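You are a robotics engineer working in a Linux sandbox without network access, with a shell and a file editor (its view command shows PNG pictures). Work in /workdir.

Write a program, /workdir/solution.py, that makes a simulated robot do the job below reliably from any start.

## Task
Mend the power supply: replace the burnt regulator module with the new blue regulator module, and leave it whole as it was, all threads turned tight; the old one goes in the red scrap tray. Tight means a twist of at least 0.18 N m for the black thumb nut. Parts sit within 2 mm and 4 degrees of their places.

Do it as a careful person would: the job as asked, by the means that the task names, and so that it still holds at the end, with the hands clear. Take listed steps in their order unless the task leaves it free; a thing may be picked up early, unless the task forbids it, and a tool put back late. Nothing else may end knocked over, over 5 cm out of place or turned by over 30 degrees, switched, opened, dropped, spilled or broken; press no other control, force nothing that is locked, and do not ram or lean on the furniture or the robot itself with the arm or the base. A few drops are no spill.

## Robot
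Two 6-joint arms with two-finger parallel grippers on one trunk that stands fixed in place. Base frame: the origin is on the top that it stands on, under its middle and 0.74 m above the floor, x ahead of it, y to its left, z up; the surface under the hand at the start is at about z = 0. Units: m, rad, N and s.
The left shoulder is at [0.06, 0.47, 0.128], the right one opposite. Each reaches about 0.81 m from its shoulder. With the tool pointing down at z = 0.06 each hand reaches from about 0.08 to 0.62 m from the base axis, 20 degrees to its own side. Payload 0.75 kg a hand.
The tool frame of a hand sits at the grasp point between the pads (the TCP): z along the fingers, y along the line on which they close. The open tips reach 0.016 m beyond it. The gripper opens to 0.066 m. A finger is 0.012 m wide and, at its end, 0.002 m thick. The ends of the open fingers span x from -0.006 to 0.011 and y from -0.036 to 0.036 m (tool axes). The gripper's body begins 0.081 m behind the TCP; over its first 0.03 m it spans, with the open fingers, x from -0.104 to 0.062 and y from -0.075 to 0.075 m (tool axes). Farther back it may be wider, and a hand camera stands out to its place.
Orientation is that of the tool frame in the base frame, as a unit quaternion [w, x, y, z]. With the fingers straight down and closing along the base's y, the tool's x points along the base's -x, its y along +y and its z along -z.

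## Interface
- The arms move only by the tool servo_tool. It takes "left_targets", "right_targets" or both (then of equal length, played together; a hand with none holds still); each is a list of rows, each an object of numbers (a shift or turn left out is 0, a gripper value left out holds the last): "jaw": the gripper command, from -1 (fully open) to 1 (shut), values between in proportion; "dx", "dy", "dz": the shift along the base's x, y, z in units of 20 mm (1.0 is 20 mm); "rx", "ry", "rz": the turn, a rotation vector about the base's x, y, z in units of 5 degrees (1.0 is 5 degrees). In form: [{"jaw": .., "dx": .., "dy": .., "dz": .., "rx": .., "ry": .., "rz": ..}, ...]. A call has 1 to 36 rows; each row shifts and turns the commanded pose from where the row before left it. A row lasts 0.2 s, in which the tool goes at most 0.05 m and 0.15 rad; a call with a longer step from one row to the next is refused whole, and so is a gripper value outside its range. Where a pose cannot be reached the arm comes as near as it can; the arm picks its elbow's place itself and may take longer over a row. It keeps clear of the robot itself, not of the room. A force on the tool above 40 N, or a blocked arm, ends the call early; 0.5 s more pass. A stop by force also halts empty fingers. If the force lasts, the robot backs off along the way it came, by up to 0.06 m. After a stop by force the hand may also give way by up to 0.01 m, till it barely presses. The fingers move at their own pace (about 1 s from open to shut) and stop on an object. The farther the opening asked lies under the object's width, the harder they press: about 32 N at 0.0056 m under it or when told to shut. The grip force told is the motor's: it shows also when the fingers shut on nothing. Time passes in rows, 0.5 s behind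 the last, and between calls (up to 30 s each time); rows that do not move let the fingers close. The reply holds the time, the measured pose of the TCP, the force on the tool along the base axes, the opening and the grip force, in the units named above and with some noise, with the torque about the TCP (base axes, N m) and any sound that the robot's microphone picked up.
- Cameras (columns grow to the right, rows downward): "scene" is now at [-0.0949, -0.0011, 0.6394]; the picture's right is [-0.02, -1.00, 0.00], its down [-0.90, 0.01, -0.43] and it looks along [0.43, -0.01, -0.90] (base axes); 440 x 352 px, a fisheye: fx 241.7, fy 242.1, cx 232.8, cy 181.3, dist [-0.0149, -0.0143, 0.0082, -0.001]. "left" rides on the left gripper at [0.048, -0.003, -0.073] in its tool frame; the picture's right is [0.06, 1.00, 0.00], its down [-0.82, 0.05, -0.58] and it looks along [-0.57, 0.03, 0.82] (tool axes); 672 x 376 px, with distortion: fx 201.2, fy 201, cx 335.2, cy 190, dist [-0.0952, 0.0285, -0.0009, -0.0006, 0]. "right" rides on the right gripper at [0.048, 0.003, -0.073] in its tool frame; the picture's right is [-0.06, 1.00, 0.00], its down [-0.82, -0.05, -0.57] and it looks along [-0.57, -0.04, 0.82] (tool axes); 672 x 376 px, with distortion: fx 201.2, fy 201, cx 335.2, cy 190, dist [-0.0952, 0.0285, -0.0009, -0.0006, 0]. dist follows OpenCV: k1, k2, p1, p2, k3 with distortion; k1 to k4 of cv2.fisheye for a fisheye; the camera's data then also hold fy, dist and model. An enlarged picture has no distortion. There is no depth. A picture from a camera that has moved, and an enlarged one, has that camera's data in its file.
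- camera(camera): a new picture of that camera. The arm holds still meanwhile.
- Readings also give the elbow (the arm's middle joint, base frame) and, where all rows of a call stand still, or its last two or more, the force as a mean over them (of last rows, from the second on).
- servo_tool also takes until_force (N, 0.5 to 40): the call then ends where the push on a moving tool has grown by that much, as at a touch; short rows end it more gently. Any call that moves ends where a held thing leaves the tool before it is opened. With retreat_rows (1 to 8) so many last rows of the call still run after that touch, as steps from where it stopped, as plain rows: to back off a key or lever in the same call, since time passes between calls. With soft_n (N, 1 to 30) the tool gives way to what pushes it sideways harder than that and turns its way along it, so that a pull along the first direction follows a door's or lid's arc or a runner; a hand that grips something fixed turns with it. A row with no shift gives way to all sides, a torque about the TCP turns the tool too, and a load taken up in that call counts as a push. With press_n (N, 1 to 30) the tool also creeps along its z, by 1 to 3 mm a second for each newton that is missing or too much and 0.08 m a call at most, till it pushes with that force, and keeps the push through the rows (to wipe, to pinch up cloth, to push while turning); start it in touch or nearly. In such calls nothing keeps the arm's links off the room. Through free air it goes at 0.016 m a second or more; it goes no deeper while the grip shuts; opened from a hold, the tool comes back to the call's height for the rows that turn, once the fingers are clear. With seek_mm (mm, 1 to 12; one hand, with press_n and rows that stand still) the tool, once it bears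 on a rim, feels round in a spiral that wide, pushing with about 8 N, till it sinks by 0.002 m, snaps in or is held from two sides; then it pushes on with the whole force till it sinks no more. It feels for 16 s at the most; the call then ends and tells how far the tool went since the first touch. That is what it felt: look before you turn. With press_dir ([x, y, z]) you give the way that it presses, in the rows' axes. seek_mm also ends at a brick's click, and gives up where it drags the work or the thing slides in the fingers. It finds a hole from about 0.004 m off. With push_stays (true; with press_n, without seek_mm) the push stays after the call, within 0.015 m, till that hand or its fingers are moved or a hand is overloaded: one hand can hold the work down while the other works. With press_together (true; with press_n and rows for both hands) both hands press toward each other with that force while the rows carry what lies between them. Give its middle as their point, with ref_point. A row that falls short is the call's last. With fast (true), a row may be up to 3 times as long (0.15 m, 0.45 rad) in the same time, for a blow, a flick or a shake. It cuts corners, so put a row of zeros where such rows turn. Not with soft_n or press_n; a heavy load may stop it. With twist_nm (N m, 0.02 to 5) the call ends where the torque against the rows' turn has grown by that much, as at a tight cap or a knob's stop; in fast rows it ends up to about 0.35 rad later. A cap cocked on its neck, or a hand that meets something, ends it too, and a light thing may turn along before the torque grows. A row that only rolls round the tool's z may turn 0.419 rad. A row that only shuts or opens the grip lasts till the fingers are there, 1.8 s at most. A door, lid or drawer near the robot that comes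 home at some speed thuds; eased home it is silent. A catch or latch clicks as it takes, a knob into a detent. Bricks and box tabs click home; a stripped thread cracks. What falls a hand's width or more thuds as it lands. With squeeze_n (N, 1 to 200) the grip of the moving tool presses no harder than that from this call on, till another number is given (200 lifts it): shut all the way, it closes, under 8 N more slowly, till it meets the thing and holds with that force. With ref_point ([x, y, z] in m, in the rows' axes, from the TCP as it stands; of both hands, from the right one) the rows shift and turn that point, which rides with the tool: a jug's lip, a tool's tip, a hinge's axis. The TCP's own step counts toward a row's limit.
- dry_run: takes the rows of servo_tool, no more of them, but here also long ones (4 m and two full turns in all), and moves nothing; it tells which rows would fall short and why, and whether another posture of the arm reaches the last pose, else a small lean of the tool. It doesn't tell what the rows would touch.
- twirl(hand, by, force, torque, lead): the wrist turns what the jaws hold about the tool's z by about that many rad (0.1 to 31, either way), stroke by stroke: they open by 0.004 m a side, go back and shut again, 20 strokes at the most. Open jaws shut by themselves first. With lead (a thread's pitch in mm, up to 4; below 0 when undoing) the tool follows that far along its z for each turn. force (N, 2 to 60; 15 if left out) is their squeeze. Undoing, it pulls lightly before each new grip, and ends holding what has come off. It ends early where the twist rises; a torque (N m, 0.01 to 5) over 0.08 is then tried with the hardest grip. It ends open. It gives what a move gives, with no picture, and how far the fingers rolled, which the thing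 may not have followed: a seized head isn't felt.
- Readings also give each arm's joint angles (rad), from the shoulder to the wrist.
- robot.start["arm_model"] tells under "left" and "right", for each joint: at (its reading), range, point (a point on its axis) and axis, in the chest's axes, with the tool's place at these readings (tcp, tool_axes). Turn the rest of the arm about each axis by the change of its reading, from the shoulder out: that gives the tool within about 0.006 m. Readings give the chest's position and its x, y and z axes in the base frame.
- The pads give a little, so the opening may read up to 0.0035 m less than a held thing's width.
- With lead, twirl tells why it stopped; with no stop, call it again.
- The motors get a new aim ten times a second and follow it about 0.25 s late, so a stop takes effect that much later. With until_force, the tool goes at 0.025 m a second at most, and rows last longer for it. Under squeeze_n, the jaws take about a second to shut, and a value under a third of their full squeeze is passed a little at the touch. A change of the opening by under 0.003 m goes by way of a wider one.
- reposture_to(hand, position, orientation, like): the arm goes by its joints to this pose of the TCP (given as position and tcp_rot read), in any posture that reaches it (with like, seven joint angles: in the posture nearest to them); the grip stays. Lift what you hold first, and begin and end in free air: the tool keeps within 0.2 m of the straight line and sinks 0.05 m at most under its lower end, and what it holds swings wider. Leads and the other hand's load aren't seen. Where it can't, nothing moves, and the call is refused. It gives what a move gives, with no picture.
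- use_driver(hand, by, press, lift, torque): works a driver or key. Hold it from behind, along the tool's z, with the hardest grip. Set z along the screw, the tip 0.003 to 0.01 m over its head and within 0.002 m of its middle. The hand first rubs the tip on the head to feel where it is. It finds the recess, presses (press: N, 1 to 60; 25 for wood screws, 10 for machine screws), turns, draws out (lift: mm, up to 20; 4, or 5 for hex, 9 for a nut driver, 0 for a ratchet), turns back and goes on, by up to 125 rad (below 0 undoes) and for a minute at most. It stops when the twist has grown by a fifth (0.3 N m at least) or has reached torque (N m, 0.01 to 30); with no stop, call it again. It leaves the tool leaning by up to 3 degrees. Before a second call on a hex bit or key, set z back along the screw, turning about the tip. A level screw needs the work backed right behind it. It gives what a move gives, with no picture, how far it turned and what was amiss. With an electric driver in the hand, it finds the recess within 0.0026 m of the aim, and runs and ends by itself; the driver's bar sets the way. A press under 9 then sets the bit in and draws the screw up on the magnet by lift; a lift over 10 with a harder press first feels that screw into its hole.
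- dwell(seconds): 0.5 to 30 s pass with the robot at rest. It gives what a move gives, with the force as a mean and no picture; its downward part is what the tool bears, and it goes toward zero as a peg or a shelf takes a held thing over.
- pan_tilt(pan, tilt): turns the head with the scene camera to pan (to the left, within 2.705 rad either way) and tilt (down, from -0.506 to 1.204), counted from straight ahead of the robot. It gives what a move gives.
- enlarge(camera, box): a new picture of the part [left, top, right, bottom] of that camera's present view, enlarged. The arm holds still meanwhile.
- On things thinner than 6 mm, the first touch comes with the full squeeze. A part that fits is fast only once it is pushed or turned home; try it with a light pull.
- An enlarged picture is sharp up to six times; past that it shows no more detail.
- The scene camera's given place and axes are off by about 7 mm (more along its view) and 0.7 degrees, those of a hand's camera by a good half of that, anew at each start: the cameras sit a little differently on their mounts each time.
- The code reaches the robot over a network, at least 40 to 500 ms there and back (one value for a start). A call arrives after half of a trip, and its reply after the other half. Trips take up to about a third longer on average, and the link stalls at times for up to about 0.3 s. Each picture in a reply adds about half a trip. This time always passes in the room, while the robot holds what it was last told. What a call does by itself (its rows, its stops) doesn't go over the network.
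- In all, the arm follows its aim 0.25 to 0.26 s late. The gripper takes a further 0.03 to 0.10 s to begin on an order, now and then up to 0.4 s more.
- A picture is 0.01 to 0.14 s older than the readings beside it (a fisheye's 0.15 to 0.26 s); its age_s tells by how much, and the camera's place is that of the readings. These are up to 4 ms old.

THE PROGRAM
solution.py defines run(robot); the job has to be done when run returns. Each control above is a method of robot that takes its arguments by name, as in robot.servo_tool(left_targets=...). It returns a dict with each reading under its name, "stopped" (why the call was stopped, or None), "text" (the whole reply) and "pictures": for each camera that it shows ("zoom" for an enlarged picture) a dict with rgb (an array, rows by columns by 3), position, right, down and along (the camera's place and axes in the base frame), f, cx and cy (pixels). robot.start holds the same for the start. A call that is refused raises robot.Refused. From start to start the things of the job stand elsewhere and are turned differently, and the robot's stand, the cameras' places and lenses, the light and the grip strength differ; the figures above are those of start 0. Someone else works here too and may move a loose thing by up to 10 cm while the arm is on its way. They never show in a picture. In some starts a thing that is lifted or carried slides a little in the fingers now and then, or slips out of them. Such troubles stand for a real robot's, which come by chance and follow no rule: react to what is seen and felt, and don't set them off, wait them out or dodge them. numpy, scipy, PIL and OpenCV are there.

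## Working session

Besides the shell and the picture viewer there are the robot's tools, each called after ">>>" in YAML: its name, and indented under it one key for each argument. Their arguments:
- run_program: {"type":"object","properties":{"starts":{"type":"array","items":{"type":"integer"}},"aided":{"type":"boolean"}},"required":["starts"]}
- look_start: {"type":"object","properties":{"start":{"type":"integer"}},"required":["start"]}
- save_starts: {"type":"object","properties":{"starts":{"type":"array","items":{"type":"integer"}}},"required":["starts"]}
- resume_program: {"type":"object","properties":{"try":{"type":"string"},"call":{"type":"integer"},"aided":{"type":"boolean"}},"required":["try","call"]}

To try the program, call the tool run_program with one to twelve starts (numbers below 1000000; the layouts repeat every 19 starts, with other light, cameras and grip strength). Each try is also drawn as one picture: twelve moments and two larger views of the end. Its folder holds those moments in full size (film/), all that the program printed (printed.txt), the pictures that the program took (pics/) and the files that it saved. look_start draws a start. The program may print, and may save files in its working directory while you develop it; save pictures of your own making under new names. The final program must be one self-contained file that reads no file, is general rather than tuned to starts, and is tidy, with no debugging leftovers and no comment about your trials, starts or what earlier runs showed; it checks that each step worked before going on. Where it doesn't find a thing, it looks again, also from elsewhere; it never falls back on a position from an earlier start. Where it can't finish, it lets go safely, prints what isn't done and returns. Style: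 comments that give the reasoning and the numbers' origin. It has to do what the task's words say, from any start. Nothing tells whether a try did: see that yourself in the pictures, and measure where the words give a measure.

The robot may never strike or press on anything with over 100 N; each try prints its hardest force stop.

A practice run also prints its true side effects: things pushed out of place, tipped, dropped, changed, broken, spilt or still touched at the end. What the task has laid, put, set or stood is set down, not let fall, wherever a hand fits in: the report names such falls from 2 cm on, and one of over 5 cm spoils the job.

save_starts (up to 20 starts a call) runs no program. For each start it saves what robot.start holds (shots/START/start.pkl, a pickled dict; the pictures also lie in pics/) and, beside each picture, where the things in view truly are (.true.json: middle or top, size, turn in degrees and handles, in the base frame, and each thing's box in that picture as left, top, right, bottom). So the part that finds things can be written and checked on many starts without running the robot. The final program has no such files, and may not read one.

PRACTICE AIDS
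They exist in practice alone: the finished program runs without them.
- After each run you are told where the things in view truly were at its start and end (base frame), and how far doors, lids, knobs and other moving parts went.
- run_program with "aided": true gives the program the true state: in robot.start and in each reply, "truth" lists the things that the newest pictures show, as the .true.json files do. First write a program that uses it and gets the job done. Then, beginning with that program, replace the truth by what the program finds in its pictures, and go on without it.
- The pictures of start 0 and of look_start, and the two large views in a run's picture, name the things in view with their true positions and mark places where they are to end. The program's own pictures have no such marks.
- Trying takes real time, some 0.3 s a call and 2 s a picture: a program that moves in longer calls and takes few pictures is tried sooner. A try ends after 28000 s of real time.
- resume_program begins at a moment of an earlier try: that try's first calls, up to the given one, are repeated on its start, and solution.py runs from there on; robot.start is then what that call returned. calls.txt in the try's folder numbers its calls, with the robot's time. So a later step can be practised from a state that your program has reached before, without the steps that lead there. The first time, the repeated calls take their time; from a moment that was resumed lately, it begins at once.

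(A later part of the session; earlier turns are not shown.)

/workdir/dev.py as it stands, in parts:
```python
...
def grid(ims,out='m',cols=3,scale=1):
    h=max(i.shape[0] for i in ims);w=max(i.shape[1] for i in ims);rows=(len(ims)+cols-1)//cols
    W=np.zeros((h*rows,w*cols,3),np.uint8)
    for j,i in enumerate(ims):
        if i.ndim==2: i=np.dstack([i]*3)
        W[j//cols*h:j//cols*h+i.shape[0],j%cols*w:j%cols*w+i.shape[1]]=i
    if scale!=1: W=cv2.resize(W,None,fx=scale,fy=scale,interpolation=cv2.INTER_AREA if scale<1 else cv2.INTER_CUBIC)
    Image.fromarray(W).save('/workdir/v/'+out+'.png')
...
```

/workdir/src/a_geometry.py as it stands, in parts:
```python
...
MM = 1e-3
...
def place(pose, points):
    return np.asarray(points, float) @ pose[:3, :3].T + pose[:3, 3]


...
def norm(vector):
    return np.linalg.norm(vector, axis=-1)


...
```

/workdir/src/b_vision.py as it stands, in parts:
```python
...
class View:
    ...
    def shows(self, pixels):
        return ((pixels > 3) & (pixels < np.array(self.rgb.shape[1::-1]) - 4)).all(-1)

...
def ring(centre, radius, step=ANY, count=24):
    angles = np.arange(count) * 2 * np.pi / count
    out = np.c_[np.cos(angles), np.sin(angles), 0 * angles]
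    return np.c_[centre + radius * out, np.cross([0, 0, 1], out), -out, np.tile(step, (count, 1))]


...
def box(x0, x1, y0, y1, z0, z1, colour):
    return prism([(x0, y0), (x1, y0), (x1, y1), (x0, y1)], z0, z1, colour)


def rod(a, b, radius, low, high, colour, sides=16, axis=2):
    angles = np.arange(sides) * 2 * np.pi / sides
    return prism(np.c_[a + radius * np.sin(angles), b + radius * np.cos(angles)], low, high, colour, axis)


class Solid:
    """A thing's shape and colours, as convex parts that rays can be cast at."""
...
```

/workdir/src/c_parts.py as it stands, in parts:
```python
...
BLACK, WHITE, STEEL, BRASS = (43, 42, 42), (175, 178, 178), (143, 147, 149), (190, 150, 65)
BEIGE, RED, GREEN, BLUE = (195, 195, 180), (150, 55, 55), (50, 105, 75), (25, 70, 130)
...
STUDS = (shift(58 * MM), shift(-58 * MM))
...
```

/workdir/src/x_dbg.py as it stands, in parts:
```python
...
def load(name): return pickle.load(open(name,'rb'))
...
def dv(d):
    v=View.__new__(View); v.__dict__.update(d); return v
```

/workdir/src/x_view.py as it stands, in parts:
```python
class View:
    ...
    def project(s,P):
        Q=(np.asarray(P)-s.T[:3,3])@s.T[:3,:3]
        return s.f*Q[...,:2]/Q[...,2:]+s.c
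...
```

```bash
cd /workdir && cat src/b_vision.py
```

```text
# ---------------------------------------------------------------- pictures

def camera_pose(picture):
    return frame(picture["position"], square([picture[k] for k in ("right", "down", "along")]))


def tone(rgb):
    """Log colours: a step in them does not depend on how bright the light is."""
    return np.log(np.asarray(rgb, np.float32) + 12)


def tint(rgb):
    """Log colours as brightness, blueness and greenness."""
    return tone(rgb) @ np.array([[1 / 3, -1, -0.5], [1 / 3, 0, 1], [1 / 3, 1, -0.5]], np.float32)


class View:
    """An enlarged (so undistorted) picture and the pose of its camera."""

    def __init__(self, picture, pose, tool=None, joints=None, opening=None):
        self.rgb, self.f = picture["rgb"], picture["f"]
        self.centre = np.array([picture["cx"], picture["cy"]])
        self.pose, self.tool, self.joints, self.opening = pose, tool, joints, opening
        self.eye = pose[:3, 3]

    def project(self, points):
        local = (np.asarray(points) - self.eye) @ self.pose[:3, :3]
        return self.f * local[..., :2] / np.maximum(local[..., 2:], 1e-3) + self.centre

    def shows(self, pixels):
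        return ((pixels > 3) & (pixels < np.array(self.rgb.shape[1::-1]) - 4)).all(-1)

    def rays(self, pixels):
        return unit(np.insert((pixels - self.centre) / self.f, 2, 1, -1) @ self.pose[:3, :3].T)

    def beside_mat(self):
        """The picture's tints less the mat's, whatever the light and the camera; NaN on the fingers."""
        image, hidden = tint(cv2.GaussianBlur(self.rgb, (0, 0), 0.7)), finger_mask(self)
        bluish = (image[..., 1] > 0.13) & (image[..., 1] < 0.5) & (image[..., 0] > 3.8) & ~hidden
        image -= np.median(image[bluish], 0) if bluish.mean() > 0.02 else tint(TABLE)
        image[hidden] = np.nan
        return image

    def flatten(self, plane, half, cell, image=None):
        """The picture as it lies on the x-y plane of a frame: columns along x, rows along y."""
        x, y = np.meshgrid(*(np.arange(-round(h / cell), round(h / cell) + 1) * cell for h in half))
        pixels = self.project(place(plane, np.dstack([x, y, 0 * x]))).astype(np.float32)
        image = self.rgb if image is None else image
        blur = 0.4 * cell * self.f / norm(plane[:3, 3] - self.eye)
        if blur > 0.5:
            image = cv2.GaussianBlur(image, (0, 0), blur)
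        return cv2.remap(image, pixels[..., 0], pixels[..., 1], cv2.INTER_LINEAR)


# A model of a thing's edges is an array with a row for each sample: its point, the edge's
# direction, the direction to the inner side, and the step in log colour towards that side
# (zeros: any step).
DARKER, LIGHTER, ANY = (-1, -1, -1), (1, 1, 1), (0, 0, 0)


def edge(start, end, inward, step=ANY, spacing=2 * MM):
    start, end = np.array(start, float), np.array(end, float)
    length = norm(end - start)
    count = max(1, round(length / spacing))
    trim = min(0.6 * MM / length, 0.2)  # corners are blurred
    parts = trim + (1 - 2 * trim) * (np.arange(count) + 0.5) / count
    rest = np.tile([*unit(end - start), *inward, *step], (count, 1))
    return np.c_[start + parts[:, None] * (end - start), rest]


def outline(corners, step=ANY, spacing=2 * MM):
    corners = np.array(corners, float)
    middle = corners.mean(0)
    return np.vstack([edge(a, b, unit(middle - (a + b) / 2), step, spacing)
                      for a, b in zip(corners, np.roll(corners, -1, 0))])


def rectangle(x0, x1, y0, y1, z):
    return np.array([[x0, y0, z], [x1, y0, z], [x1, y1, z], [x0, y1, z]])


def ring(centre, radius, step=ANY, count=24):
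    angles = np.arange(count) * 2 * np.pi / count
    out = np.c_[np.cos(angles), np.sin(angles), 0 * angles]
    return np.c_[centre + radius * out, np.cross([0, 0, 1], out), -out, np.tile(step, (count, 1))]


def moved(pose, edges):
    axes = pose[:3, :3].T
    return np.c_[place(pose, edges[:, :3]), edges[:, 3:6] @ axes, edges[:, 6:9] @ axes, edges[:, 9:]]


TABLE = (92, 112, 128)  # the mat's colour; the other colours are given as they look beside it


def prism(polygon, low, high, colour, axis=2):
    """A convex part: a polygon drawn out along an axis (all in mm)."""
    return [np.insert(np.array(polygon, float), axis, level, 1) * MM for level in (low, high)] + [colour]


def box(x0, x1, y0, y1, z0, z1, colour):
    return prism([(x0, y0), (x1, y0), (x1, y1), (x0, y1)], z0, z1, colour)


def rod(a, b, radius, low, high, colour, sides=16, axis=2):
    angles = np.arange(sides) * 2 * np.pi / sides
    return prism(np.c_[a + radius * np.sin(angles), b + radius * np.cos(angles)], low, high, colour, axis)


class Solid:
    """A thing's shape and colours, as convex parts that rays can be cast at."""

    def __init__(self, *parts, spacing=2.3 * MM):
        planes, colours, samples, self.firsts = [], [], [], []
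        for bottom, top, colour in parts:
            middle = (bottom.mean(0) + top.mean(0)) / 2
            sides = list(zip(bottom, np.roll(bottom, -1, 0), top, np.roll(top, -1, 0)))
            self.firsts.append(len(planes))
            for a, b, c, *_ in [bottom, top] + sides:
                normal = unit(np.cross(b - a, c - a) * 1e6)
                normal *= np.sign(normal @ (a - middle))
                planes.append([*normal, normal @ a])
                colours.append(colour)
            for a, b, c, d in sides:
                samples += [edge(*ends, (0, 0, 0), spacing=spacing)[:, :6] for ends in ((a, b), (c, d), (a, c))
                            if norm(ends[0] - ends[1]) > 0.5 * MM]
        self.parts, self.planes, self.colours = parts, np.array(planes, np.float32), np.array(colours, float)
        self.owners = np.searchsorted(self.firsts, np.arange(len(planes)), "right") - 1
        self.samples = np.vstack(samples)
        self.corners = np.vstack([np.vstack(part[:2]) for part in parts])
        self.middle = (self.corners.min(0) + self.corners.max(0)) / 2

    def cast(self, pose, eye, rays):
        """How far each ray (base frame) goes till it hits, and the colour there, lit from above."""
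        normals = self.planes[:, :3]
        slope = (rays @ pose[:3, :3]).astype(np.float32) @ normals.T + np.float32(1e-12)
        reach = (self.planes[:, 3] - normals @ place(inverse(pose), eye).astype(np.float32)) / slope
        entering = np.where(slope < 0, reach, -np.inf)
        near = np.maximum.reduceat(entering, self.firsts, 1)
        far = np.minimum.reduceat(np.where(slope > 0, reach, np.inf), self.firsts, 1)
        depths = np.where((near < far) & (near > 0), near, np.inf)
        depth = depths.min(1)
        face = ((entering == depth[:, None]) & (self.owners == depths.argmin(1)[:, None])).argmax(1)
        light = 0.55 + 0.45 * np.maximum(normals[face] @ pose[2, :3], -0.5)
        return depth, np.where(np.isfinite(depth)[:, None], self.colours[face] * light[:, None], TABLE)

    def edges(self, view, pose, others=()):
        """The edges that show as a step of colour; others are (solid, pose) pairs near by."""
        points, along = place(pose, self.samples[:, :3]), self.samples[:, 3:] @ pose[:3, :3].T
        keep = np.flatnonzero(view.shows(view.project(points)) & ~behind_fingers(view, points))
        sight = points[keep] - view.eye
        distance, across = norm(sight), unit(np.cross(sight, along[keep]))
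        step = across * np.maximum(0.2 * MM, 1.5 * distance / view.f)[:, None]
        rays = unit(np.r_[sight + step, sight - step])
        depth, colour = draw_on(view.eye, rays, [(self, pose), *others])
        change = np.subtract(*np.split(tone(colour), 2))
        shown = np.abs(np.minimum(*np.split(depth, 2)) - distance) < MM + 4 * norm(step)
        shown &= (norm(change) > 0.3) & (norm(np.cross(unit(sight), along[keep])) > 0.3)
        return np.c_[self.samples[keep], across @ pose[:3, :3], change][shown]


def draw_on(eye, rays, solids):
    """The depth and colour that rays meet among some (solid, pose) pairs."""
    depths, colours = map(np.array, zip(*(solid.cast(pose, eye, rays) for solid, pose in solids)))
    return depths.min(0), colours[depths.argmin(0), np.arange(len(rays))]


def find_steps(view, image, edges, reach):
    """Colour steps across each sample (given in the base frame), within reach pixels of it."""
    pixels = view.project(edges[:, :3])
    along = unit(view.project(edges[:, :3] + 1e-4 * edges[:, 3:6]) - pixels)
    across = np.c_[-along[:, 1], along[:, 0]]
    inward = view.project(edges[:, :3] + 1e-4 * edges[:, 6:9]) - pixels
    across *= np.where((inward * across).sum(1) < 0, -1, 1)[:, None]
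    stride = max(1.0, reach / 10)
    count = int(np.ceil(reach / stride)) + 2
    offsets = np.arange(-count, count + 1) * stride
    profile = 0
    for side in (-1.5, 0, 1.5):
        grid = pixels[:, None] + offsets[:, None] * across[:, None] + side * stride * along[:, None]
        grid = grid.astype(np.float32)
        profile += cv2.remap(image, grid[..., 0], grid[..., 1], cv2.INTER_LINEAR,
                             borderMode=cv2.BORDER_REPLICATE) / 3
    slope = profile[:, 2:] - profile[:, :-2]
    wanted = edges[:, 9:]
    score = np.where(wanted.any(1)[:, None], np.einsum("nkc,nc->nk", slope, unit(wanted)), norm(slope))
    before, at, after = score[:, :-2], score[:, 1:-1], score[:, 2:]
    peak = (at >= before) & (at > after) & (at > 0.04) & view.shows(pixels)[:, None]
    where = offsets[2:-2] + stride * 0.5 * (before - after) / np.minimum(before - 2 * at + after, -1e-6)
    return pixels, across, np.where(peak, where, 0), np.where(peak, np.minimum(at / 0.25, 1), 0)


class Fit:
    """A thing's pose, found by drawing its model's edges onto the colour steps in pictures.

    model(view, pose) gives the edges that should show. The search narrows through the given
    reaches (m); leeway (m and rad, along the given axes) ties the pose softly to the guess.
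    """

    def __init__(self, views, guess, model, reaches, leeway=(0.02,) * 3 + (0.2,) * 3, axes=np.eye(3)):
        turned = np.kron(np.eye(2), axes.T @ guess[:3, :3])
        pose, tie = guess, turned.T @ np.diag(1 / np.square(leeway)) @ turned
        for reach in reaches:
            found = []
            for view in views:
                edges = model(view, pose)
                if len(edges):
                    span = max(2.5, reach * view.f / norm(place(pose, edges[:, :3].mean(0)) - view.eye))
                    image = cv2.GaussianBlur(tone(view.rgb), (0, 0), max(0.7, span / 10))
                    found.append((view, edges, span, *find_steps(view, image, moved(pose, edges), span)))
            for narrowing in (1.5, 2.5, 4, 5):
                self.stiffness, pull = np.zeros((6, 6)), np.zeros(6)
                self.matched = self.expected = 0
                for view, edges, span, pixels, across, where, strength in found:
                    width = max(0.6, span / narrowing)
                    local = (place(pose, edges[:, :3]) - view.eye) @ view.pose[:3, :3]
                    now = view.f * local[:, :2] / local[:, 2:] + view.centre
                    misses = where - ((now - pixels) * across).sum(1)[:, None]
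                    weights = strength / (1 + (misses / width) ** 2) ** 2
                    best = np.arange(len(edges)), weights.argmax(1)
                    miss, weight = misses[best], weights[best]
                    slope = view.f / local[:, 2:] * np.c_[across, -(across * local[:, :2]).sum(1) / local[:, 2]]
                    slope = slope @ view.pose[:3, :3].T @ pose[:3, :3]
                    slope = np.c_[slope, np.cross(edges[:, :3], slope)] / width
                    self.stiffness += slope.T @ (slope * weight[:, None])
                    pull += slope.T @ (weight * miss) / width
                    self.matched += int(((np.abs(miss) < 0.7 * span) & (strength[best] > 0.2)).sum())
                    self.expected += int(view.shows(pixels).sum())
                # Neighbouring samples err alike, so together they count as ten at the most.
                back, hold = inverse(pose) @ guess, tie * max(1, self.matched / 10)
                pull += hold @ np.r_[back[:3, 3], turn_vector(back)]
                pose = pose @ nudge(np.linalg.solve(self.stiffness + hold, pull))
        self.pose, self.views = pose, views
        self.share = self.matched / max(self.expected, 1)


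def finger_edges(opening):
    """The outline of both fingertips in the tool frame, as measured in the hand's pictures."""
    edges = []
    for side in (-1, 1):
        near, far, far_back, outer, outer_back = (
            (x * MM, side * (opening / 2 + y * MM), z * MM) for x, y, z in
            ((8.4, 0, 16.4), (-1.4, -0.13, 16.1), (-8.9, 1.96, -5), (8.3, 1.5, 16.85), (12.7, 11.15, -5)))
        edges += [edge(near, far, (0, side, 0), DARKER, 0.8 * MM),
                  edge(far, far_back, (0, side, 0), DARKER, 1.5 * MM),
                  edge(near, outer, (0, 0, -1), DARKER, 0.5 * MM),
                  edge(outer, outer_back, (0, 0, -1), DARKER, 1.5 * MM)]
    return np.vstack(edges)


def finger_corners(opening, side):
    """Corners of a hull round one finger (mm), from its tip back to the gripper's body."""
    corners = [(x, y, 17) for x in (-2, 9) for y in (-0.3, 2)]
    corners += [(x, y, z) for z, xs, ys in ((-5, (-9.5, 13.5), (1, 12)), (-45, (-22, 22), (4, 32)))
                for x in xs for y in ys]
    return (np.array(corners) * MM + (0, opening / 2, 0)) * (1, side, 1)


def finger_mask(view):
    """The pixels that a finger hides, or nearly hides, from a hand's camera."""
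    mask = np.zeros(view.rgb.shape[:2], np.uint8)
    for side in (-1, 1) if view.tool is not None else ():
        corners = view.project(place(view.tool, finger_corners(view.opening, side)))
        cv2.fillConvexPoly(mask, cv2.convexHull(np.clip(corners, -9000, 9000).astype(np.int32)), 1)
    return cv2.dilate(mask, np.ones((9, 9), np.uint8)) > 0


def behind_fingers(view, points):
    mask = finger_mask(view)
    column, row = np.clip(view.project(points), 0, np.array(mask.shape[::-1]) - 1).astype(int).T
    return mask[row, column]
```

```bash
cd /workdir && ./L 053_start15 560 | grep -v "truth\|travel" | awk '/down/{last=$0;next} {if(last){print last;last=""} print}' | head -75 | cut -c1-150
```

```text
[560] fit cover (312, 312, [ 0.38, -0.27, 0.25, -0.01, 0.28, 0.09]))
[560] cover on [288.49 37.81 -0. 0.01 0.19 -88.46]
[560] ===== 9 fasten the first nut 817.2 cpu 50.9269
[563] fit a thumb nut 89 0.83 0.88 [-0.08 0.01 0. -0.02 0.03 0.03]
[567] fit a thumb nut 97 0.8 0.89 [ 0.32 0.15 0.05 -0.02 0.02 1.25]
[571] at [-1.05 0.41 -1.15 -0.2 0.17 0.21]
[573] grasp a thumb nut 0.0226 22.2
[576] fit a thumb nut 71 0.83 0.93 [-0.73 -0.43 -0.75 0.08 -0.42 0.2 ]
[576] in hand a thumb nut [-1.38 -0.1 -0.7 -0.58 0.13 0.17]
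[580] fit cover (219, 219, [ 0.23, -0.27, -0.41, -0.35, -0.13, 0.01]))
[584] fit a thumb nut 64 0.74 0.76 [ 0.18 -0.06 -0.05 -0.66 -0.2 0.01]
[584] in hand a thumb nut [-1.55 -0.22 -0.65 -0.41 0.81 0.15]
[585] hover 0.0 0.0 [-0.49 -0.3 12.77 0.06 0.06 -0.19]
[588] down [0.73 0.46 4.47 0.22 0.22 0.15] [ 2.7 -4.7 9.9] 7.1372
[592] fit a thumb nut 66 0.8 0.76 [ 0.39 0.18 0.32 1.27 -1.03 0.07]
[592] in hand a thumb nut [-1.28 -0.22 -0.96 0.69 -0.4 0.08]
[593] hover 0.0 0.0 [ 0.26 0.02 11.6 0.52 0.65 0.11]
[607] down [ 1.09 -0.35 4.68 -0.37 -0.41 0.06] [-0.8 4.7 7.8] 5.0401
[611] fit a thumb nut 60 0.71 0.77 [-0.22 -0.06 -0.29 -0.61 -0.24 -0.01]
[611] in hand a thumb nut [-1.46 0.07 -0.67 0.9 0.23 0.1 ]
[612] hover 0.0 0.0 [-0.66 -0.79 22.52 -0.83 -0.01 0.1 ]
[618] down [ 0.37 0.64 4.11 0.14 0.16 -0.13] [ 3.7 -7. 9.2] 6.4356
[622] fit a thumb nut 66 0.77 0.76 [ 0.19 0.36 -0.03 1.07 -0.02 -0.37]
[622] in hand a thumb nut [-1.43 -0.11 -0.64 0.99 -0.83 0.46]
[623] hover 0.0 1.3 [ 0.13 0.43 14.86 0.24 -0.02 0.06]
[636] down [ 0.16 -0.63 4.36 -0.33 -0.1 0. ] [ 2.1 -4.2 10.5] 7.7379
[640] fit a thumb nut 60 0.71 0.76 [-0.22 -0.3 -0.21 -1.2 0.06 -0.04]
[640] in hand a thumb nut [-1.58 0.07 -0.42 0.85 0.36 0.51]
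[641] hover 0.0 -1.3 [ 0.91 0.14 23.16 -0.79 -0.29 0.26]
[649] down [ 0.54 -0.32 4.15 -0.15 -0.28 -0.21] [ 1.6 -4.1 7.9] 5.1434
[653] fit a thumb nut 64 0.75 0.76 [ 0.36 0.43 -0.04 1.32 -0.56 -0.15]
[653] in hand a thumb nut [-1.52 -0.08 -0.37 1.49 -0.92 0.65]
[654] hover 1.1258 0.65 [ 0.11 0.44 12.61 0.36 0.29 -0.22]
[668] down [ 0.14 -1.02 4.2 -0.45 -0.2 -0.02] [ 2.9 -6.8 13.8] 11.036
[672] fit a thumb nut 60 0.71 0.76 [-0.31 -0.6 0.37 -1.46 0.31 -0.33]
[672] in hand a thumb nut [-1.46 0.13 -0.73 1.07 0.52 0.99]
[673] hover -1.1258 -0.65 [ 0.13 0.08 19.17 -0.52 -0.28 0.26]
[679] down [-0.14 -0.27 4.27 0.04 -0.03 -0.05] [ 3.5 -7.6 10.3] 7.5454
[683] fit a thumb nut 64 0.76 0.75 [ 0.46 -0.22 0.61 0.12 -0.38 0.11]
[683] in hand a thumb nut [-1.17 -0.16 -1.35 1.45 0.42 0.86]
[684] hover 1.1258 -0.65 [-0.58 -1.33 14.2 0.4 0. 0.21]
[697] down [ 0.45 -0.61 5. -0.25 -0. -0.25] [ 3.1 -6.5 14.4] 11.6355
[701] fit a thumb nut 63 0.74 0.76 [-0.47 0.19 -0.52 -0.09 0.5 -0.24]
[701] in hand a thumb nut [-1.42 0.09 -0.82 0.95 0.48 1.1 ]
[702] hover -1.1258 0.65 [ 0.27 -0.07 19.66 -0.25 -0.23 -0.02]
[709] down [-0.2 0.27 4.47 0.07 0.1 -0.01] [ 0.3 -1.5 11.4] 8.6401
[710] TROUBLE a thumb nut does not go into its place 5 ['on.py", line 2078, in <lambda>', '.py", line 2027, in fasten_nut', 'n.py", line 2020, in star
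[713] fit cover (229, 229, [ 0.4 , 0.19, 0.27, 0.25, -0.26, -0.05]))
[715] fit a thumb nut 65 0.78 0.84 [-0.19 -1.06 1.51 -1.41 1.05 -0.01]
[715] in hand a thumb nut [-0.92 -0.22 -2.32 0.3 2.12 1.1 ]
[718] fit cover (222, 222, [-0.41, -0.14, -0.38, -0.09, 0.17, 0.03]))
[722] fit a thumb nut 66 0.8 0.77 [-0.02 0.86 -0.66 2.13 -0.14 -0.01]
[722] in hand a thumb nut [-1. -0.15 -1.65 0.6 0. 1.11]
[723] hover 0.0 0.0 [-1.15 -0.6 9.35 0.44 0.56 0.01]
[735] down [-0.13 -1.66 4.84 -0.69 -0.1 0.03] [ 2.3 -6.5 13.8] 11.0428
[739] fit a thumb nut 59 0.69 0.75 [-0.11 0.76 0.28 3.06 0.4 -0.06]
[739] fit a thumb nut 59 0.69 0.75 [-0.11 0.76 0.28 3.06 0.4 -0.06]
[739] fit a thumb nut 57 0.66 0.75 [ 0.29 0.48 -2.2 -4. -1.18 0.01]
[739] fit a thumb nut 56 0.6 0.77 [ 0.21 1.8 1.37 5.95 0.91 -0.15]
[739] fit a thumb nut 58 0.67 0.75 [ 0.21 1.87 5. 5.83 -0.12 0.27]
[739] fit a thumb nut 40 0.51 0.76 [ 0.11 -0.08 6.37 6.28 0.77 0. ]
[739] fit a thumb nut 39 0.39 0.66 [ 0.16 0.06 -0.75 -2.49 -0.3 0.29]
[739] fit a thumb nut 31 0.35 0.74 [-0.04 -1.6 0.02 -1.17 0.32 -0.04]
[739] fit a thumb nut 27 0.36 0.74 [ 0.15 -3.09 4.08 2.65 -0.21 -0.11]
[739] fit a thumb nut 60 0.6 0.76 [ 0.05 -0.65 -2.04 4.07 0.06 0.06]
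[739] fit a thumb nut 45 0.49 0.74 [ 0.2 -0.37 0.64 1.72 0.04 0.06]
[739] fit a thumb nut 48 0.56 0.73 [-0.02 -0.92 -0.74 -0.66 0.24 -0.04]
[739] fit a thumb nut 65 0.62 0.73 [ 0.2 1.73 0.58 4.78 -0.77 0.31]
[739] fit a thumb nut 47 0.56 0.75 [-0.06 2.34 4.42 5.4 0.04 -0.12]
[739] fit a thumb nut 39 0.53 0.75 [-0.32 2.42 2.38 -0.05 0.13 0.03]
[739] fit a thumb nut 46 0.47 0.66 [ 0.2 0.86 -1.94 -3.17 -0.26 0.14]
[739] fit a thumb nut 24 0.27 0.64 [ 0.63 1.48 -0.26 -0.57 0.26 -0. ]
[739] fit a thumb nut 24 0.31 0.65 [ 0.34 0.81 -0.56 3.9 0.35 -0.03]
[739] fit a thumb nut 30 0.3 0.65 [ 0.04 1.99 0.49 -3.3 -0.18 -0.12]
[739] in hand a thumb nut [-0.67 -0.16 -1.9 0.42 -3.08 1.16]
```

```bash
cd /workdir && ./L 053_start15 860 | grep -v "travel\|fit a thumb" | awk '/down/{last=$0;next} {if(last){print last;last=""} print}' | head -60 | cut -c1-150; ./L 053_start15 555 | grep truth | head -12
```

```text
[865] down [ 0.33 0.17 4.14 -0.03 -0.11 0.06] [ 3.8 -4.8 11.8] 9.0371
[866] TROUBLE a thumb nut does not go into its place 5 ['on.py", line 2078, in <lambda>', '.py", line 2027, in fasten_nut', 'n.py", line 2020, in star
[868] in hand a thumb nut [-0.62 -0.22 -0.82 -0.7 -4.88 -0.19]
[868] truth a thumb nut [288.71 -22.58 99.42] off [-0.29 -0.58 -2.58] yaw 72.0
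[871] in hand a thumb nut [-0.54 -0.44 -1.89 -0.89 -3.3 -0.13]
[871] truth a thumb nut [139.11 20.03 35.53] off [ 1.11 0.03 -1.47] yaw -68.0
[878] down [ 0.03 -0.73 -1.22 -0.34 -0.01 0.14] [-0.9 -0.2 12.5] 9.2119
[878] truth a thumb nut [140. 20. 6.53] off [ 1. 1. -0.47] yaw -68.0
[884] truth a thumb nut [140.16 18.72 6.52] off [ 0.16 -0.28 -0.48] yaw -68.0
[888] truth a thumb nut [140.23 19.27 6.51] off [ 0.23 0.27 -0.49] yaw -68.0
[896] at [ 0.57 0.1 0.78 0.03 -0.09 0.19]
[898] grasp a thumb nut 0.0239 22.2
[901] in hand a thumb nut [-1.77 -0.31 1.91 -0.49 4.2 -0.08]
[901] truth a thumb nut [140.71 19.86 27.37] off [ 0.71 -1.14 -1.63] yaw -68.0
[904] fit cover (215, 215, [ 0.1 , 0.12, 0.28, 0.06, 0. , -0. ]))
[904] truth the cover [288.72 37.71 52.51] off [ 0.72 -1.29 -0.49] yaw -88.0
[908] in hand a thumb nut [-0.5 -0.24 1.57 0.09 0.27 -0.45]
[908] truth a thumb nut [290.16 -20.72 100.74] off [ 0.16 -0.72 -1.26] yaw 102.0
[909] hover 0.0 0.0 [-0.64 -0. 14.19 0.55 0.15 0.01]
[920] down [-0.1 0.02 4.79 -0.42 -0.01 -0.05] [ 5. -7.1 9.3] 6.5327
[924] in hand a thumb nut [-0.64 -0.14 1.72 0.37 0.88 -0.66]
[924] truth a thumb nut [290.94 -21.36 109.71] off [-0.06 -1.36 -1.29] yaw 102.0
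[925] hover 0.0 0.0 [-0.98 -1.71 25.35 -1.11 -0.24 -0.11]
[932] down [ 0.56 0.32 4.44 0.11 -0.16 -0.01] [ 4. -6.6 11.4] 8.634
[936] in hand a thumb nut [-0.56 -0.03 1.61 0.82 0.71 -0.84]
[936] truth a thumb nut [290.99 -20.56 104.88] off [-0.01 -1.56 -2.12] yaw 102.0
[937] hover 0.0 0.0 [-1.47 0.46 12.17 0.23 0.28 0.15]
[943] down [-0.15 -0.39 4.96 -0.34 -0.28 -0.15] [ 5.6 -10.6 7.1] 4.3354
[947] in hand a thumb nut [-0.31 0.02 1.13 1.12 0.13 -1.15]
[947] truth a thumb nut [290.09 -22.13 108.58] off [ 0.09 -1.13 -1.42] yaw 101.0
[948] hover 0.0 1.3 [ 0.29 0.26 13.06 0.5 0.5 0.13]
[962] down [-0.88 -1.6 4.84 -0.56 -0.38 -0.16] [ 1.4 -5.4 13.8] 11.0357
[966] in hand a thumb nut [-0.25 -0.1 0.96 1.09 0.02 -0.99]
[966] truth a thumb nut [290.83 -20.89 108.85] off [-0.17 -1.89 -1.15] yaw 102.0
[967] hover 0.0 -1.3 [-0.57 0.63 16.42 -0.12 -0.18 0.15]
[972] down [ 0.06 -0.52 5.01 -0.2 -0.1 -0.08] [ 1.4 -5.1 10. ] 7.2371
[976] in hand a thumb nut [-0.58 0.05 2.11 1.08 -0.48 -1.65]
[976] truth a thumb nut [290.62 -21.39 104.8 ] off [-0.38 -1.39 -2.2 ] yaw 102.0
[977] hover 1.1258 0.65 [-0.73 -0.08 13.38 0.54 0.18 -0.5 ]
[992] down [-0.48 0.13 -0.93 0.05 -0.14 -0.15] [-1.6 1.9 9.1] 6.3254
[997] nut 5.3797 [-0.75 -3.6 -9.84 -0.62 1.04 0.19]
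[998] trimmed [ 0.85 2.4 -3.11 0.96 0.65 0.75]
[1000] grasp a thumb nut 0.0241 22.1
[1005] nut 3.7163 [ 0.05 -0.24 3.88 0.43 0.4 0.25]
[1006] trimmed [0.24 0.51 1.45 0.41 0.37 0.39]
[1008] grasp a thumb nut 0.0235 22.4
[1013] nut 2.0772 [-0.1 -1.21 1.98 0.52 0.34 0.49]
[1015] grasp a thumb nut 0.0234 22.4
[1020] nut 0.4686 [ 1.45 -1.79 4.71 0.35 0.17 0.68]
[1021] trimmed [ 1.19 -0.09 2.3 0.5 0.29 0.72]
[1023] grasp a thumb nut 0.0241 22.3
[1028] nut 0.174 [ 0.65 -0.29 -1.24 0.71 0.39 0.61]
[1030] grasp a thumb nut 0.0237 22.2
[1035] nut 0.7199 [ 2.36 -1. 2.59 0.37 0.22 0.62]
[1036] trimmed [2.16 0.65 1.55 0.66 0.31 0.72]
[1038] grasp a thumb nut 0.0243 22.6
[1039] !! servo_tool [] stopped in row 33 (left hand): the torque grew by the amount asked; th
[1044] nut -1.8903 [-2.14 5.48 -0.87 2.55 -0.59 -0.94]
[1045] trimmed [-1.39 2.76 0.65 1.53 -0.19 -0.06]
[1046] twist 0.0084 0.035
[560] truth the cover [288.59 37.69 52.75] off [ 0.59 -1.31 -0.25] yaw -88.0
[563] truth a thumb nut [299.98 178.65 6.52] off [ 0.98 -0.35 -0.48] yaw -111.0
[567] truth a thumb nut [300.3 178.81 6.57] off [ 1.3 -0.19 -0.43] yaw -111.0
[576] truth a thumb nut [300.42 178.04 29.9 ] off [ 1.42 -0.96 -1.1 ] yaw -112.0
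[580] truth the cover [288.71 37.74 52.34] off [ 0.71 -1.26 -0.66] yaw -88.0
[584] truth a thumb nut [289.63 -22.02 107.21] off [-0.37 -1.02 -1.79] yaw 73.0
[592] truth a thumb nut [290.81 -20.81 102.89] off [-0.19 -0.81 -2.11] yaw 73.0
[611] truth a thumb nut [290.37 -20.61 105.38] off [ 0.37 -0.61 -1.62] yaw 73.0
[622] truth a thumb nut [291.05 -20.47 109.48] off [ 0.05 -0.47 -1.52] yaw 73.0
[640] truth a thumb nut [289.83 -21.18 105.1 ] off [-0.17 -1.18 -1.9 ] yaw 73.0
[653] truth a thumb nut [288.78 -21.96 105.59] off [-0.22 -0.96 -2.41] yaw 73.0
[672] truth a thumb nut [289.89 -21.15 111.21] off [-0.11 -1.15 -1.79] yaw 73.0
```

```bash
cd /workdir && ./F 053_start15 580 584 611 640
```

```text
(no output)
```

View /workdir/v/m.png

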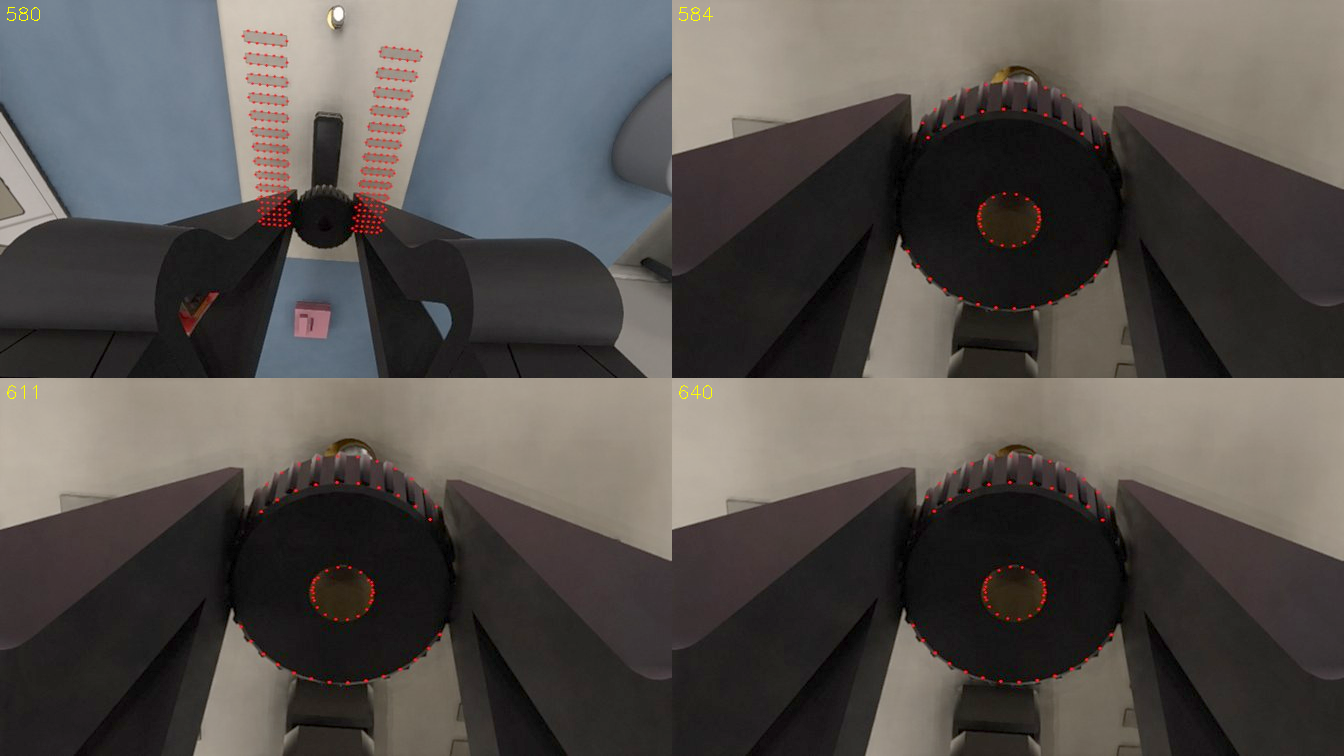

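```bash
cd /workdir && cat > /tmp/t1.py <<'E'
exec(open('/workdir/dev.py').read())
import glob
STUD=Solid(box(-12,12,-12,12,60,73,BEIGE),rod(0,0,3,73,83.5,STEEL,16),spacing=1*MM)
ims=[]
for run,n in (('053_start15',560),('053_start15',580),('053_start15',713),('053_start15',718),('053_start15',904)):
    d=load('runs/%s/v%04d.pkl'%(run,n)); v=dv(d['view']); P=d['pose']
    for s in STUDS:
        T=P@s
        c=v.project(place(T,(0,0,.079)))
        if not v.shows(c): continue
        k=8; r=int(.012*v.f/norm(place(T,(0,0,.079))-v.eye))
        M=np.array([[k*20/r,0,-(c[0]-r)*k*20/r],[0,k*20/r,-(c[1]-r)*k*20/r]])
        im=cv2.warpAffine(v.rgb,M,(320,320),flags=cv2.INTER_CUBIC)
        for rad,z in ((3,83.5),(4.2,73),(3,73)):
            for u in v.project(place(T,ring(np.array([0,0,z*MM]),rad*MM)[:,:3])):
                q=M@np.r_[u,1]; cv2.circle(im,(int(q[0]),int(q[1])),1,(255,0,0) if z>80 else (0,255,0),-1)
        cv2.putText(im,'%d r%d'%(n,r),(5,15),0,.5,(255,255,0)); ims.append(im)
grid(ims,cols=4)
E
python3 /tmp/t1.py
```

```text
(no output)
```

View /workdir/v/m.png

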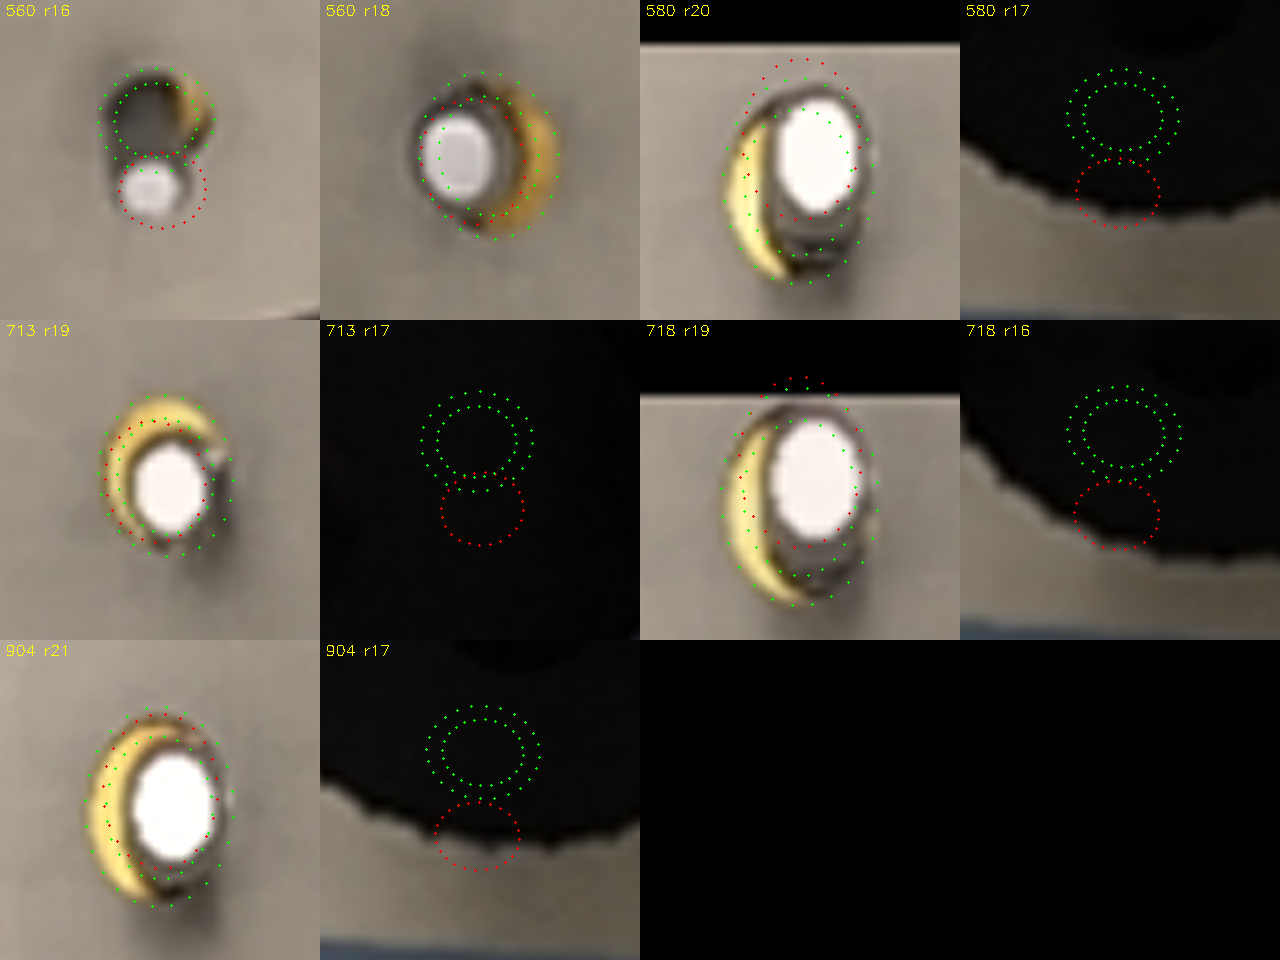

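```bash
cd /workdir && ./L 053_start12 535 | grep -v "travel" | awk '/down/{last=$0;next} {if(last){print last;last=""} print}' | awk '/fit a thumb/{n++; if(n>3) next} !/fit a thumb/{n=0} {print}' | head -48 | cut -c1-150
```

```text
[540] down [ 0.34 0.11 -0.06 0.06 0.16 -0.12] [-1.5 0.1 10.8] 7.7503
[540] truth the cover [309.02 50.55 52.52] off [-6.98 -3.45 -0.48] yaw -134.0
[546] fit cover (312, 312, [ 0.2 , -0.09, 0.29, 0.31, 0.37, 0.07]))
[546] truth the cover [309.56 50.18 52.81] off [-6.44 -3.82 -0.19] yaw -134.0
[546] cover on [ 309.21 50.54 0.06 -0.25 0.66 -135.07]
[546] ===== 9 fasten the first nut 907.3 cpu 46.8243
[549] fit a thumb nut 88 0.85 0.93 [-0.04 -0.15 -0.01 -0.02 0.02 -1.24]
[549] truth a thumb nut [201. 120.24 6.53] off [-6. -2.76 -0.47] yaw -168.0
[553] fit a thumb nut 89 0.75 0.91 [-0.1 0.04 -0.05 0.03 0.01 1.31]
[553] truth a thumb nut [200.9 120.27 6.48] off [-6.1 -2.73 -0.52] yaw -168.0
[557] at [-1.39 0.18 0.37 0.01 -0.19 0.07]
[559] grasp a thumb nut 0.0234 22.5
[562] fit a thumb nut 80 0.86 0.93 [-1.38 -0.31 -0.7 4.61 1.73 0.01]
[562] in hand a thumb nut [-2.53 -0.33 0.75 -0.1 4.99 0.07]
[562] truth a thumb nut [200.25 119.86 27.98] off [-4.75 -4.14 -1.02] yaw -168.0
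[565] fit cover (213, 214, [ 0.39, -0.23, -0.5 , -0.23, -0.3 , -0.11]))
[565] truth the cover [309.68 50.15 52.32] off [-6.32 -3.85 -0.68] yaw -134.0
[569] fit a thumb nut 59 0.68 0.86 [ 0.04 0.29 -0.09 3.92 -0.54 -0. ]
[569] fit a thumb nut 59 0.68 0.86 [ 0.04 0.29 -0.09 3.92 -0.54 -0. ]
[569] fit a thumb nut 57 0.63 0.85 [ 0.08 -1.02 -2.1 -4.73 0.85 0.37]
[569] in hand a thumb nut [-2.65 -0.32 -1.3 0.15 10.42 0.19]
[569] truth a thumb nut [267.18 6.19 107.76] off [-7.82 -4.81 1.76] yaw -13.0
[570] hover 0.0 0.0 [-0.29 0.41 16.53 -0.31 -0.06 0.03]
[577] down [-0.41 -0.57 3.15 -0.15 0.11 -0.05] [ 1.8 -9.6 13.8] 10.8632
[581] fit a thumb nut 90 0.93 0.9 [-0.04 0.67 -1.67 -2.21 0.18 -0.01]
[581] in hand a thumb nut [-3.78 -0.35 0.62 -0.04 12.63 0.22]
[581] truth a thumb nut [268.66 9.02 104.94] off [-7.34 -3.98 -0.06] yaw -17.0
[581] TROUBLE a thumb nut sits badly in the fingers 5 ['on.py", line 2078, in <lambda>', '.py", line 2027, in fasten_nut', 'n.py", line 2020, in start
[584] fit cover (198, 198, [-0.06, 0.08, 0.31, -0.01, 0.05, 0.04]))
[584] truth the cover [309.67 50.25 52.63] off [-6.33 -4.75 -0.37] yaw -134.0
[586] fit a thumb nut 95 0.98 0.87 [-0.03 -0.07 0.09 -0.18 0.36 -0.01]
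[586] in hand a thumb nut [-3.86 -0.41 0.56 -0.08 13.03 0.23]
[586] truth a thumb nut [291.64 37.5 210.23] off [-7.36 -4.5 0.23] yaw -75.0
[589] fit cover (217, 218, [-0.18, 0.12, -0.05, 0.05, -0.01, -0.07]))
[589] truth the cover [309.47 50.32 52.58] off [-6.53 -4.68 -0.42] yaw -134.0
[593] fit a thumb nut 88 0.91 0.91 [-0.08 0.06 -0.02 0.42 0.21 0.12]
[593] in hand a thumb nut [-3.77 -0.41 0.56 -0.31 12.62 0.14]
[593] truth a thumb nut [266.88 8.1 102.3 ] off [-7.12 -4.9 0.3 ] yaw -18.0
[593] TROUBLE a thumb nut sits badly in the fingers 5 ['on.py", line 2078, in <lambda>', '.py", line 2027, in fasten_nut', 'n.py", line 2020, in start
[595] fit a thumb nut 89 0.92 0.91 [-0.02 0.1 -0.04 0.21 0.08 0.29]
[595] in hand a thumb nut [-3.79 -0.42 0.6 -0.42 12.4 -0.15]
[595] truth a thumb nut [266.7 8.15 102.62] off [-7.3 -4.85 -0.38] yaw -18.0
[599] fit a thumb nut 87 0.87 0.94 [ 0.57 -2.53 -2.55 0.82 0.33 0.21]
[599] fit a thumb nut 87 0.87 0.94 [ 0.57 -2.53 -2.55 0.82 0.33 0.21]
[599] fit a thumb nut 91 0.92 0.96 [-0.2 0.9 -2.19 9.7 2.11 0.13]
[599] in hand a thumb nut [-3.89 -0.44 1.68 -0.45 10.22 -0.21]
[599] truth a thumb nut [139.5 99.78 28.91] off [-5.5 -3.22 -1.09] yaw 175.0
[605] down [ 1.13 -1.5 -0.66 -0.47 -0.12 -0.17] [ 1.3 -2.9 12.1] 8.1381
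```

```bash
cd /workdir && for f in $(grep -al "slipped\|leaves the\|left the" runs/*/log.txt); do echo "## $f"; grep -a -B3 "TROUBLE.*slipped" $f | grep -av "fit " | sed 's/array(//g; s/  */ /g' | cut -c1-200; done 2>/dev/null | head -90
```

```text
## runs/039_start2/log.txt
[93] grasp the new module 0.045 32.5
[94] travel 4 25 13
[95] !! servo_tool [] stopped in row 26 (left hand): the held thing left the tool; the commanded pose is now the measured one
[95] TROUBLE the new module slipped out of the fingers 6 [' line 1633, in turn_new_module', 'on.py", line 1328, in set_down', 'tion.py", line 1052, in travel', 'solution.py", line 1065, in go', '.py",
## runs/040_start2/log.txt
[328] at [ 1.06 -0.18 -0.6 0.07 0.12 0.17]
[330] grasp the cover 0.0132 33.1
[332] !! servo_tool [] stopped in row 9 (left hand): the held thing left the tool; the commanded pose is now the measured one
[332] TROUBLE the cover slipped out of the fingers 5 ['.py", line 1803, in lift_cover', 'lution.py", line 1075, in move', 'solution.py", line 1070, in go', '.py", line 1306, in check_hold']
## runs/041_start1/log.txt
[551] truth the cover [380.25 438.95 83.27] off [-12.75 -0.05 1.27] yaw -27.0
[551] travel 6 13 3
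[552] !! servo_tool [] stopped in row 13 (left hand): the held thing left the tool; the commanded pose is now the measured one
[552] TROUBLE the cover slipped out of the fingers 7 ['y", line 1926, in put_cover_on', 'tion.py", line 1214, in locate', 'ion.py", line 1204, in inspect', 'tion.py", line 1060, in travel', 'solution.
## runs/044_start3/log.txt
[258] nut 5.7469 [-0.56 -1.13 1.14 0.82 0.84 0.35]
[260] grasp a thumb nut 0.0227 22.4
[261] !! servo_tool [] stopped in row 8 (left hand): the held thing left the tool; the commanded pose is now the measured one
[262] TROUBLE a thumb nut slipped out of the fingers 7 ['on.py", line 2026, in <lambda>', 'on.py", line 1799, in undo_nut', 'n.py", line 1776, in comes_off', 'lution.py", line 1084, in move', 'solutio
--
[287] trimmed [-1.27 0.41 -3.19 0.77 0.1 -0.25]
[289] grasp a thumb nut 0.0236 22.6
[290] !! servo_tool ['heard: thud'] stopped in row 15 (left hand): the force on the tool passed its limit at 40 N (the readings are from after the stop); the commanded pose is now the measured one
[291] TROUBLE a thumb nut slipped out of the fingers 7 ['on.py", line 2026, in <lambda>', 'on.py", line 1799, in undo_nut', 'n.py", line 1776, in comes_off', 'lution.py", line 1084, in move', 'solutio
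## runs/044_start4/log.txt
[215] nut 5.4015 [-0.1 -1.15 2.13 1.37 0.66 0. ]
[217] grasp a thumb nut 0.0237 22.6
[218] !! servo_tool [] stopped in row 8 (left hand): the held thing left the tool; the commanded pose is now the measured one
[219] TROUBLE a thumb nut slipped out of the fingers 7 ['on.py", line 2026, in <lambda>', 'on.py", line 1799, in undo_nut', 'n.py", line 1776, in comes_off', 'lution.py", line 1084, in move', 'solutio
--
[264] nut 5.2473 [ 0.94 0.38 -0.1 0.04 0.09 0.36]
[266] grasp a thumb nut 0.0239 22.5
[267] !! servo_tool [] stopped in row 10 (left hand): the held thing left the tool; the commanded pose is now the measured one
[268] TROUBLE a thumb nut slipped out of the fingers 7 ['on.py", line 2026, in <lambda>', 'on.py", line 1799, in undo_nut', 'n.py", line 1776, in comes_off', 'lution.py", line 1084, in move', 'solutio
--
[291] trimmed [-0.2 -0.7 -0.87 0.19 -0.04 -0.28]
[293] grasp a thumb nut 0.024 22.3
[294] !! servo_tool [] stopped in row 9 (left hand): the held thing left the tool; the commanded pose is now the measured one
[295] TROUBLE a thumb nut slipped out of the fingers 7 ['on.py", line 2026, in <lambda>', 'on.py", line 1799, in undo_nut', 'n.py", line 1776, in comes_off', 'lution.py", line 1084, in move', 'solutio
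## runs/047_start1/log.txt
[672] truth the cover [379.3 439.56 81.16] off [-12.7 0.56 1.16] yaw -27.0
[672] travel 6 13 5
[673] !! servo_tool ['heard: thud'] stopped in row 12 (left hand): the held thing left the tool; the commanded pose is now the measured one
[673] TROUBLE the cover slipped out of the fingers 8 ['y", line 1970, in put_cover_on', 'tion.py", line 1247, in locate', 'ion.py", line 1237, in inspect', 'tion.py", line 1080, in travel', 'solution.
## runs/050_start5/log.txt
[126] grasp the new module 0.0451 32.7
[127] travel 4 32 18
[128] !! servo_tool [] stopped in row 8 (left hand): the held thing left the tool; the commanded pose is now the measured one
[128] TROUBLE the new module slipped out of the fingers 7 [' line 1687, in turn_new_module', 'on.py", line 1370, in set_down', 'tion.py", line 1087, in travel', 'solution.py", line 1104, in go', 'utio
## runs/050_start8/log.txt
[486] at [ 0.79 -0.61 0.18 -0.22 0.18 0.12]
[488] grasp the cover 0.0137 33.0
[489] !! servo_tool [] stopped in row 10 (left hand): the held thing left the tool; the commanded pose is now the measured one
[489] TROUBLE the cover slipped out of the fingers 8 ['y", line 1968, in put_cover_on', 'lution.py", line 1330, in take', 'lution.py", line 1334, in lift', 'lution.py", line 1107, in move', 'solution.
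## runs/053_start10/log.txt
[619] truth the cover [378.72 439.66 80.7 ] off [-2.28 -1.34 -0.3 ] yaw -7.0
[619] travel 6 16 1
[620] !! servo_tool ['heard: thud'] stopped in row 17 (left hand): the held thing left the tool; the comma
[620] TROUBLE the cover slipped out of the fingers 7 ['y", line 1982, in put_cover_on', 'tion.py", line 1248, in locate', 'ion.py", line 1238, in inspect', 'solution.py", line 1104, in go', 'ution.py"
## runs/053_start18/log.txt
[506] truth the cover [398.55 419.75 81.36] off [ -2.45 -11.25 -0.64] yaw -107.0
[506] travel 5 14 3
[507] !! servo_tool [] stopped in row 12 (left hand): the held thing left the tool; the comma
[507] TROUBLE the cover slipped out of the fingers 7 ['y", line 1982, in put_cover_on', 'tion.py", line 1248, in locate', 'ion.py", line 1238, in inspect', 'solution.py", line 1104, in go', 'ution.py"
```

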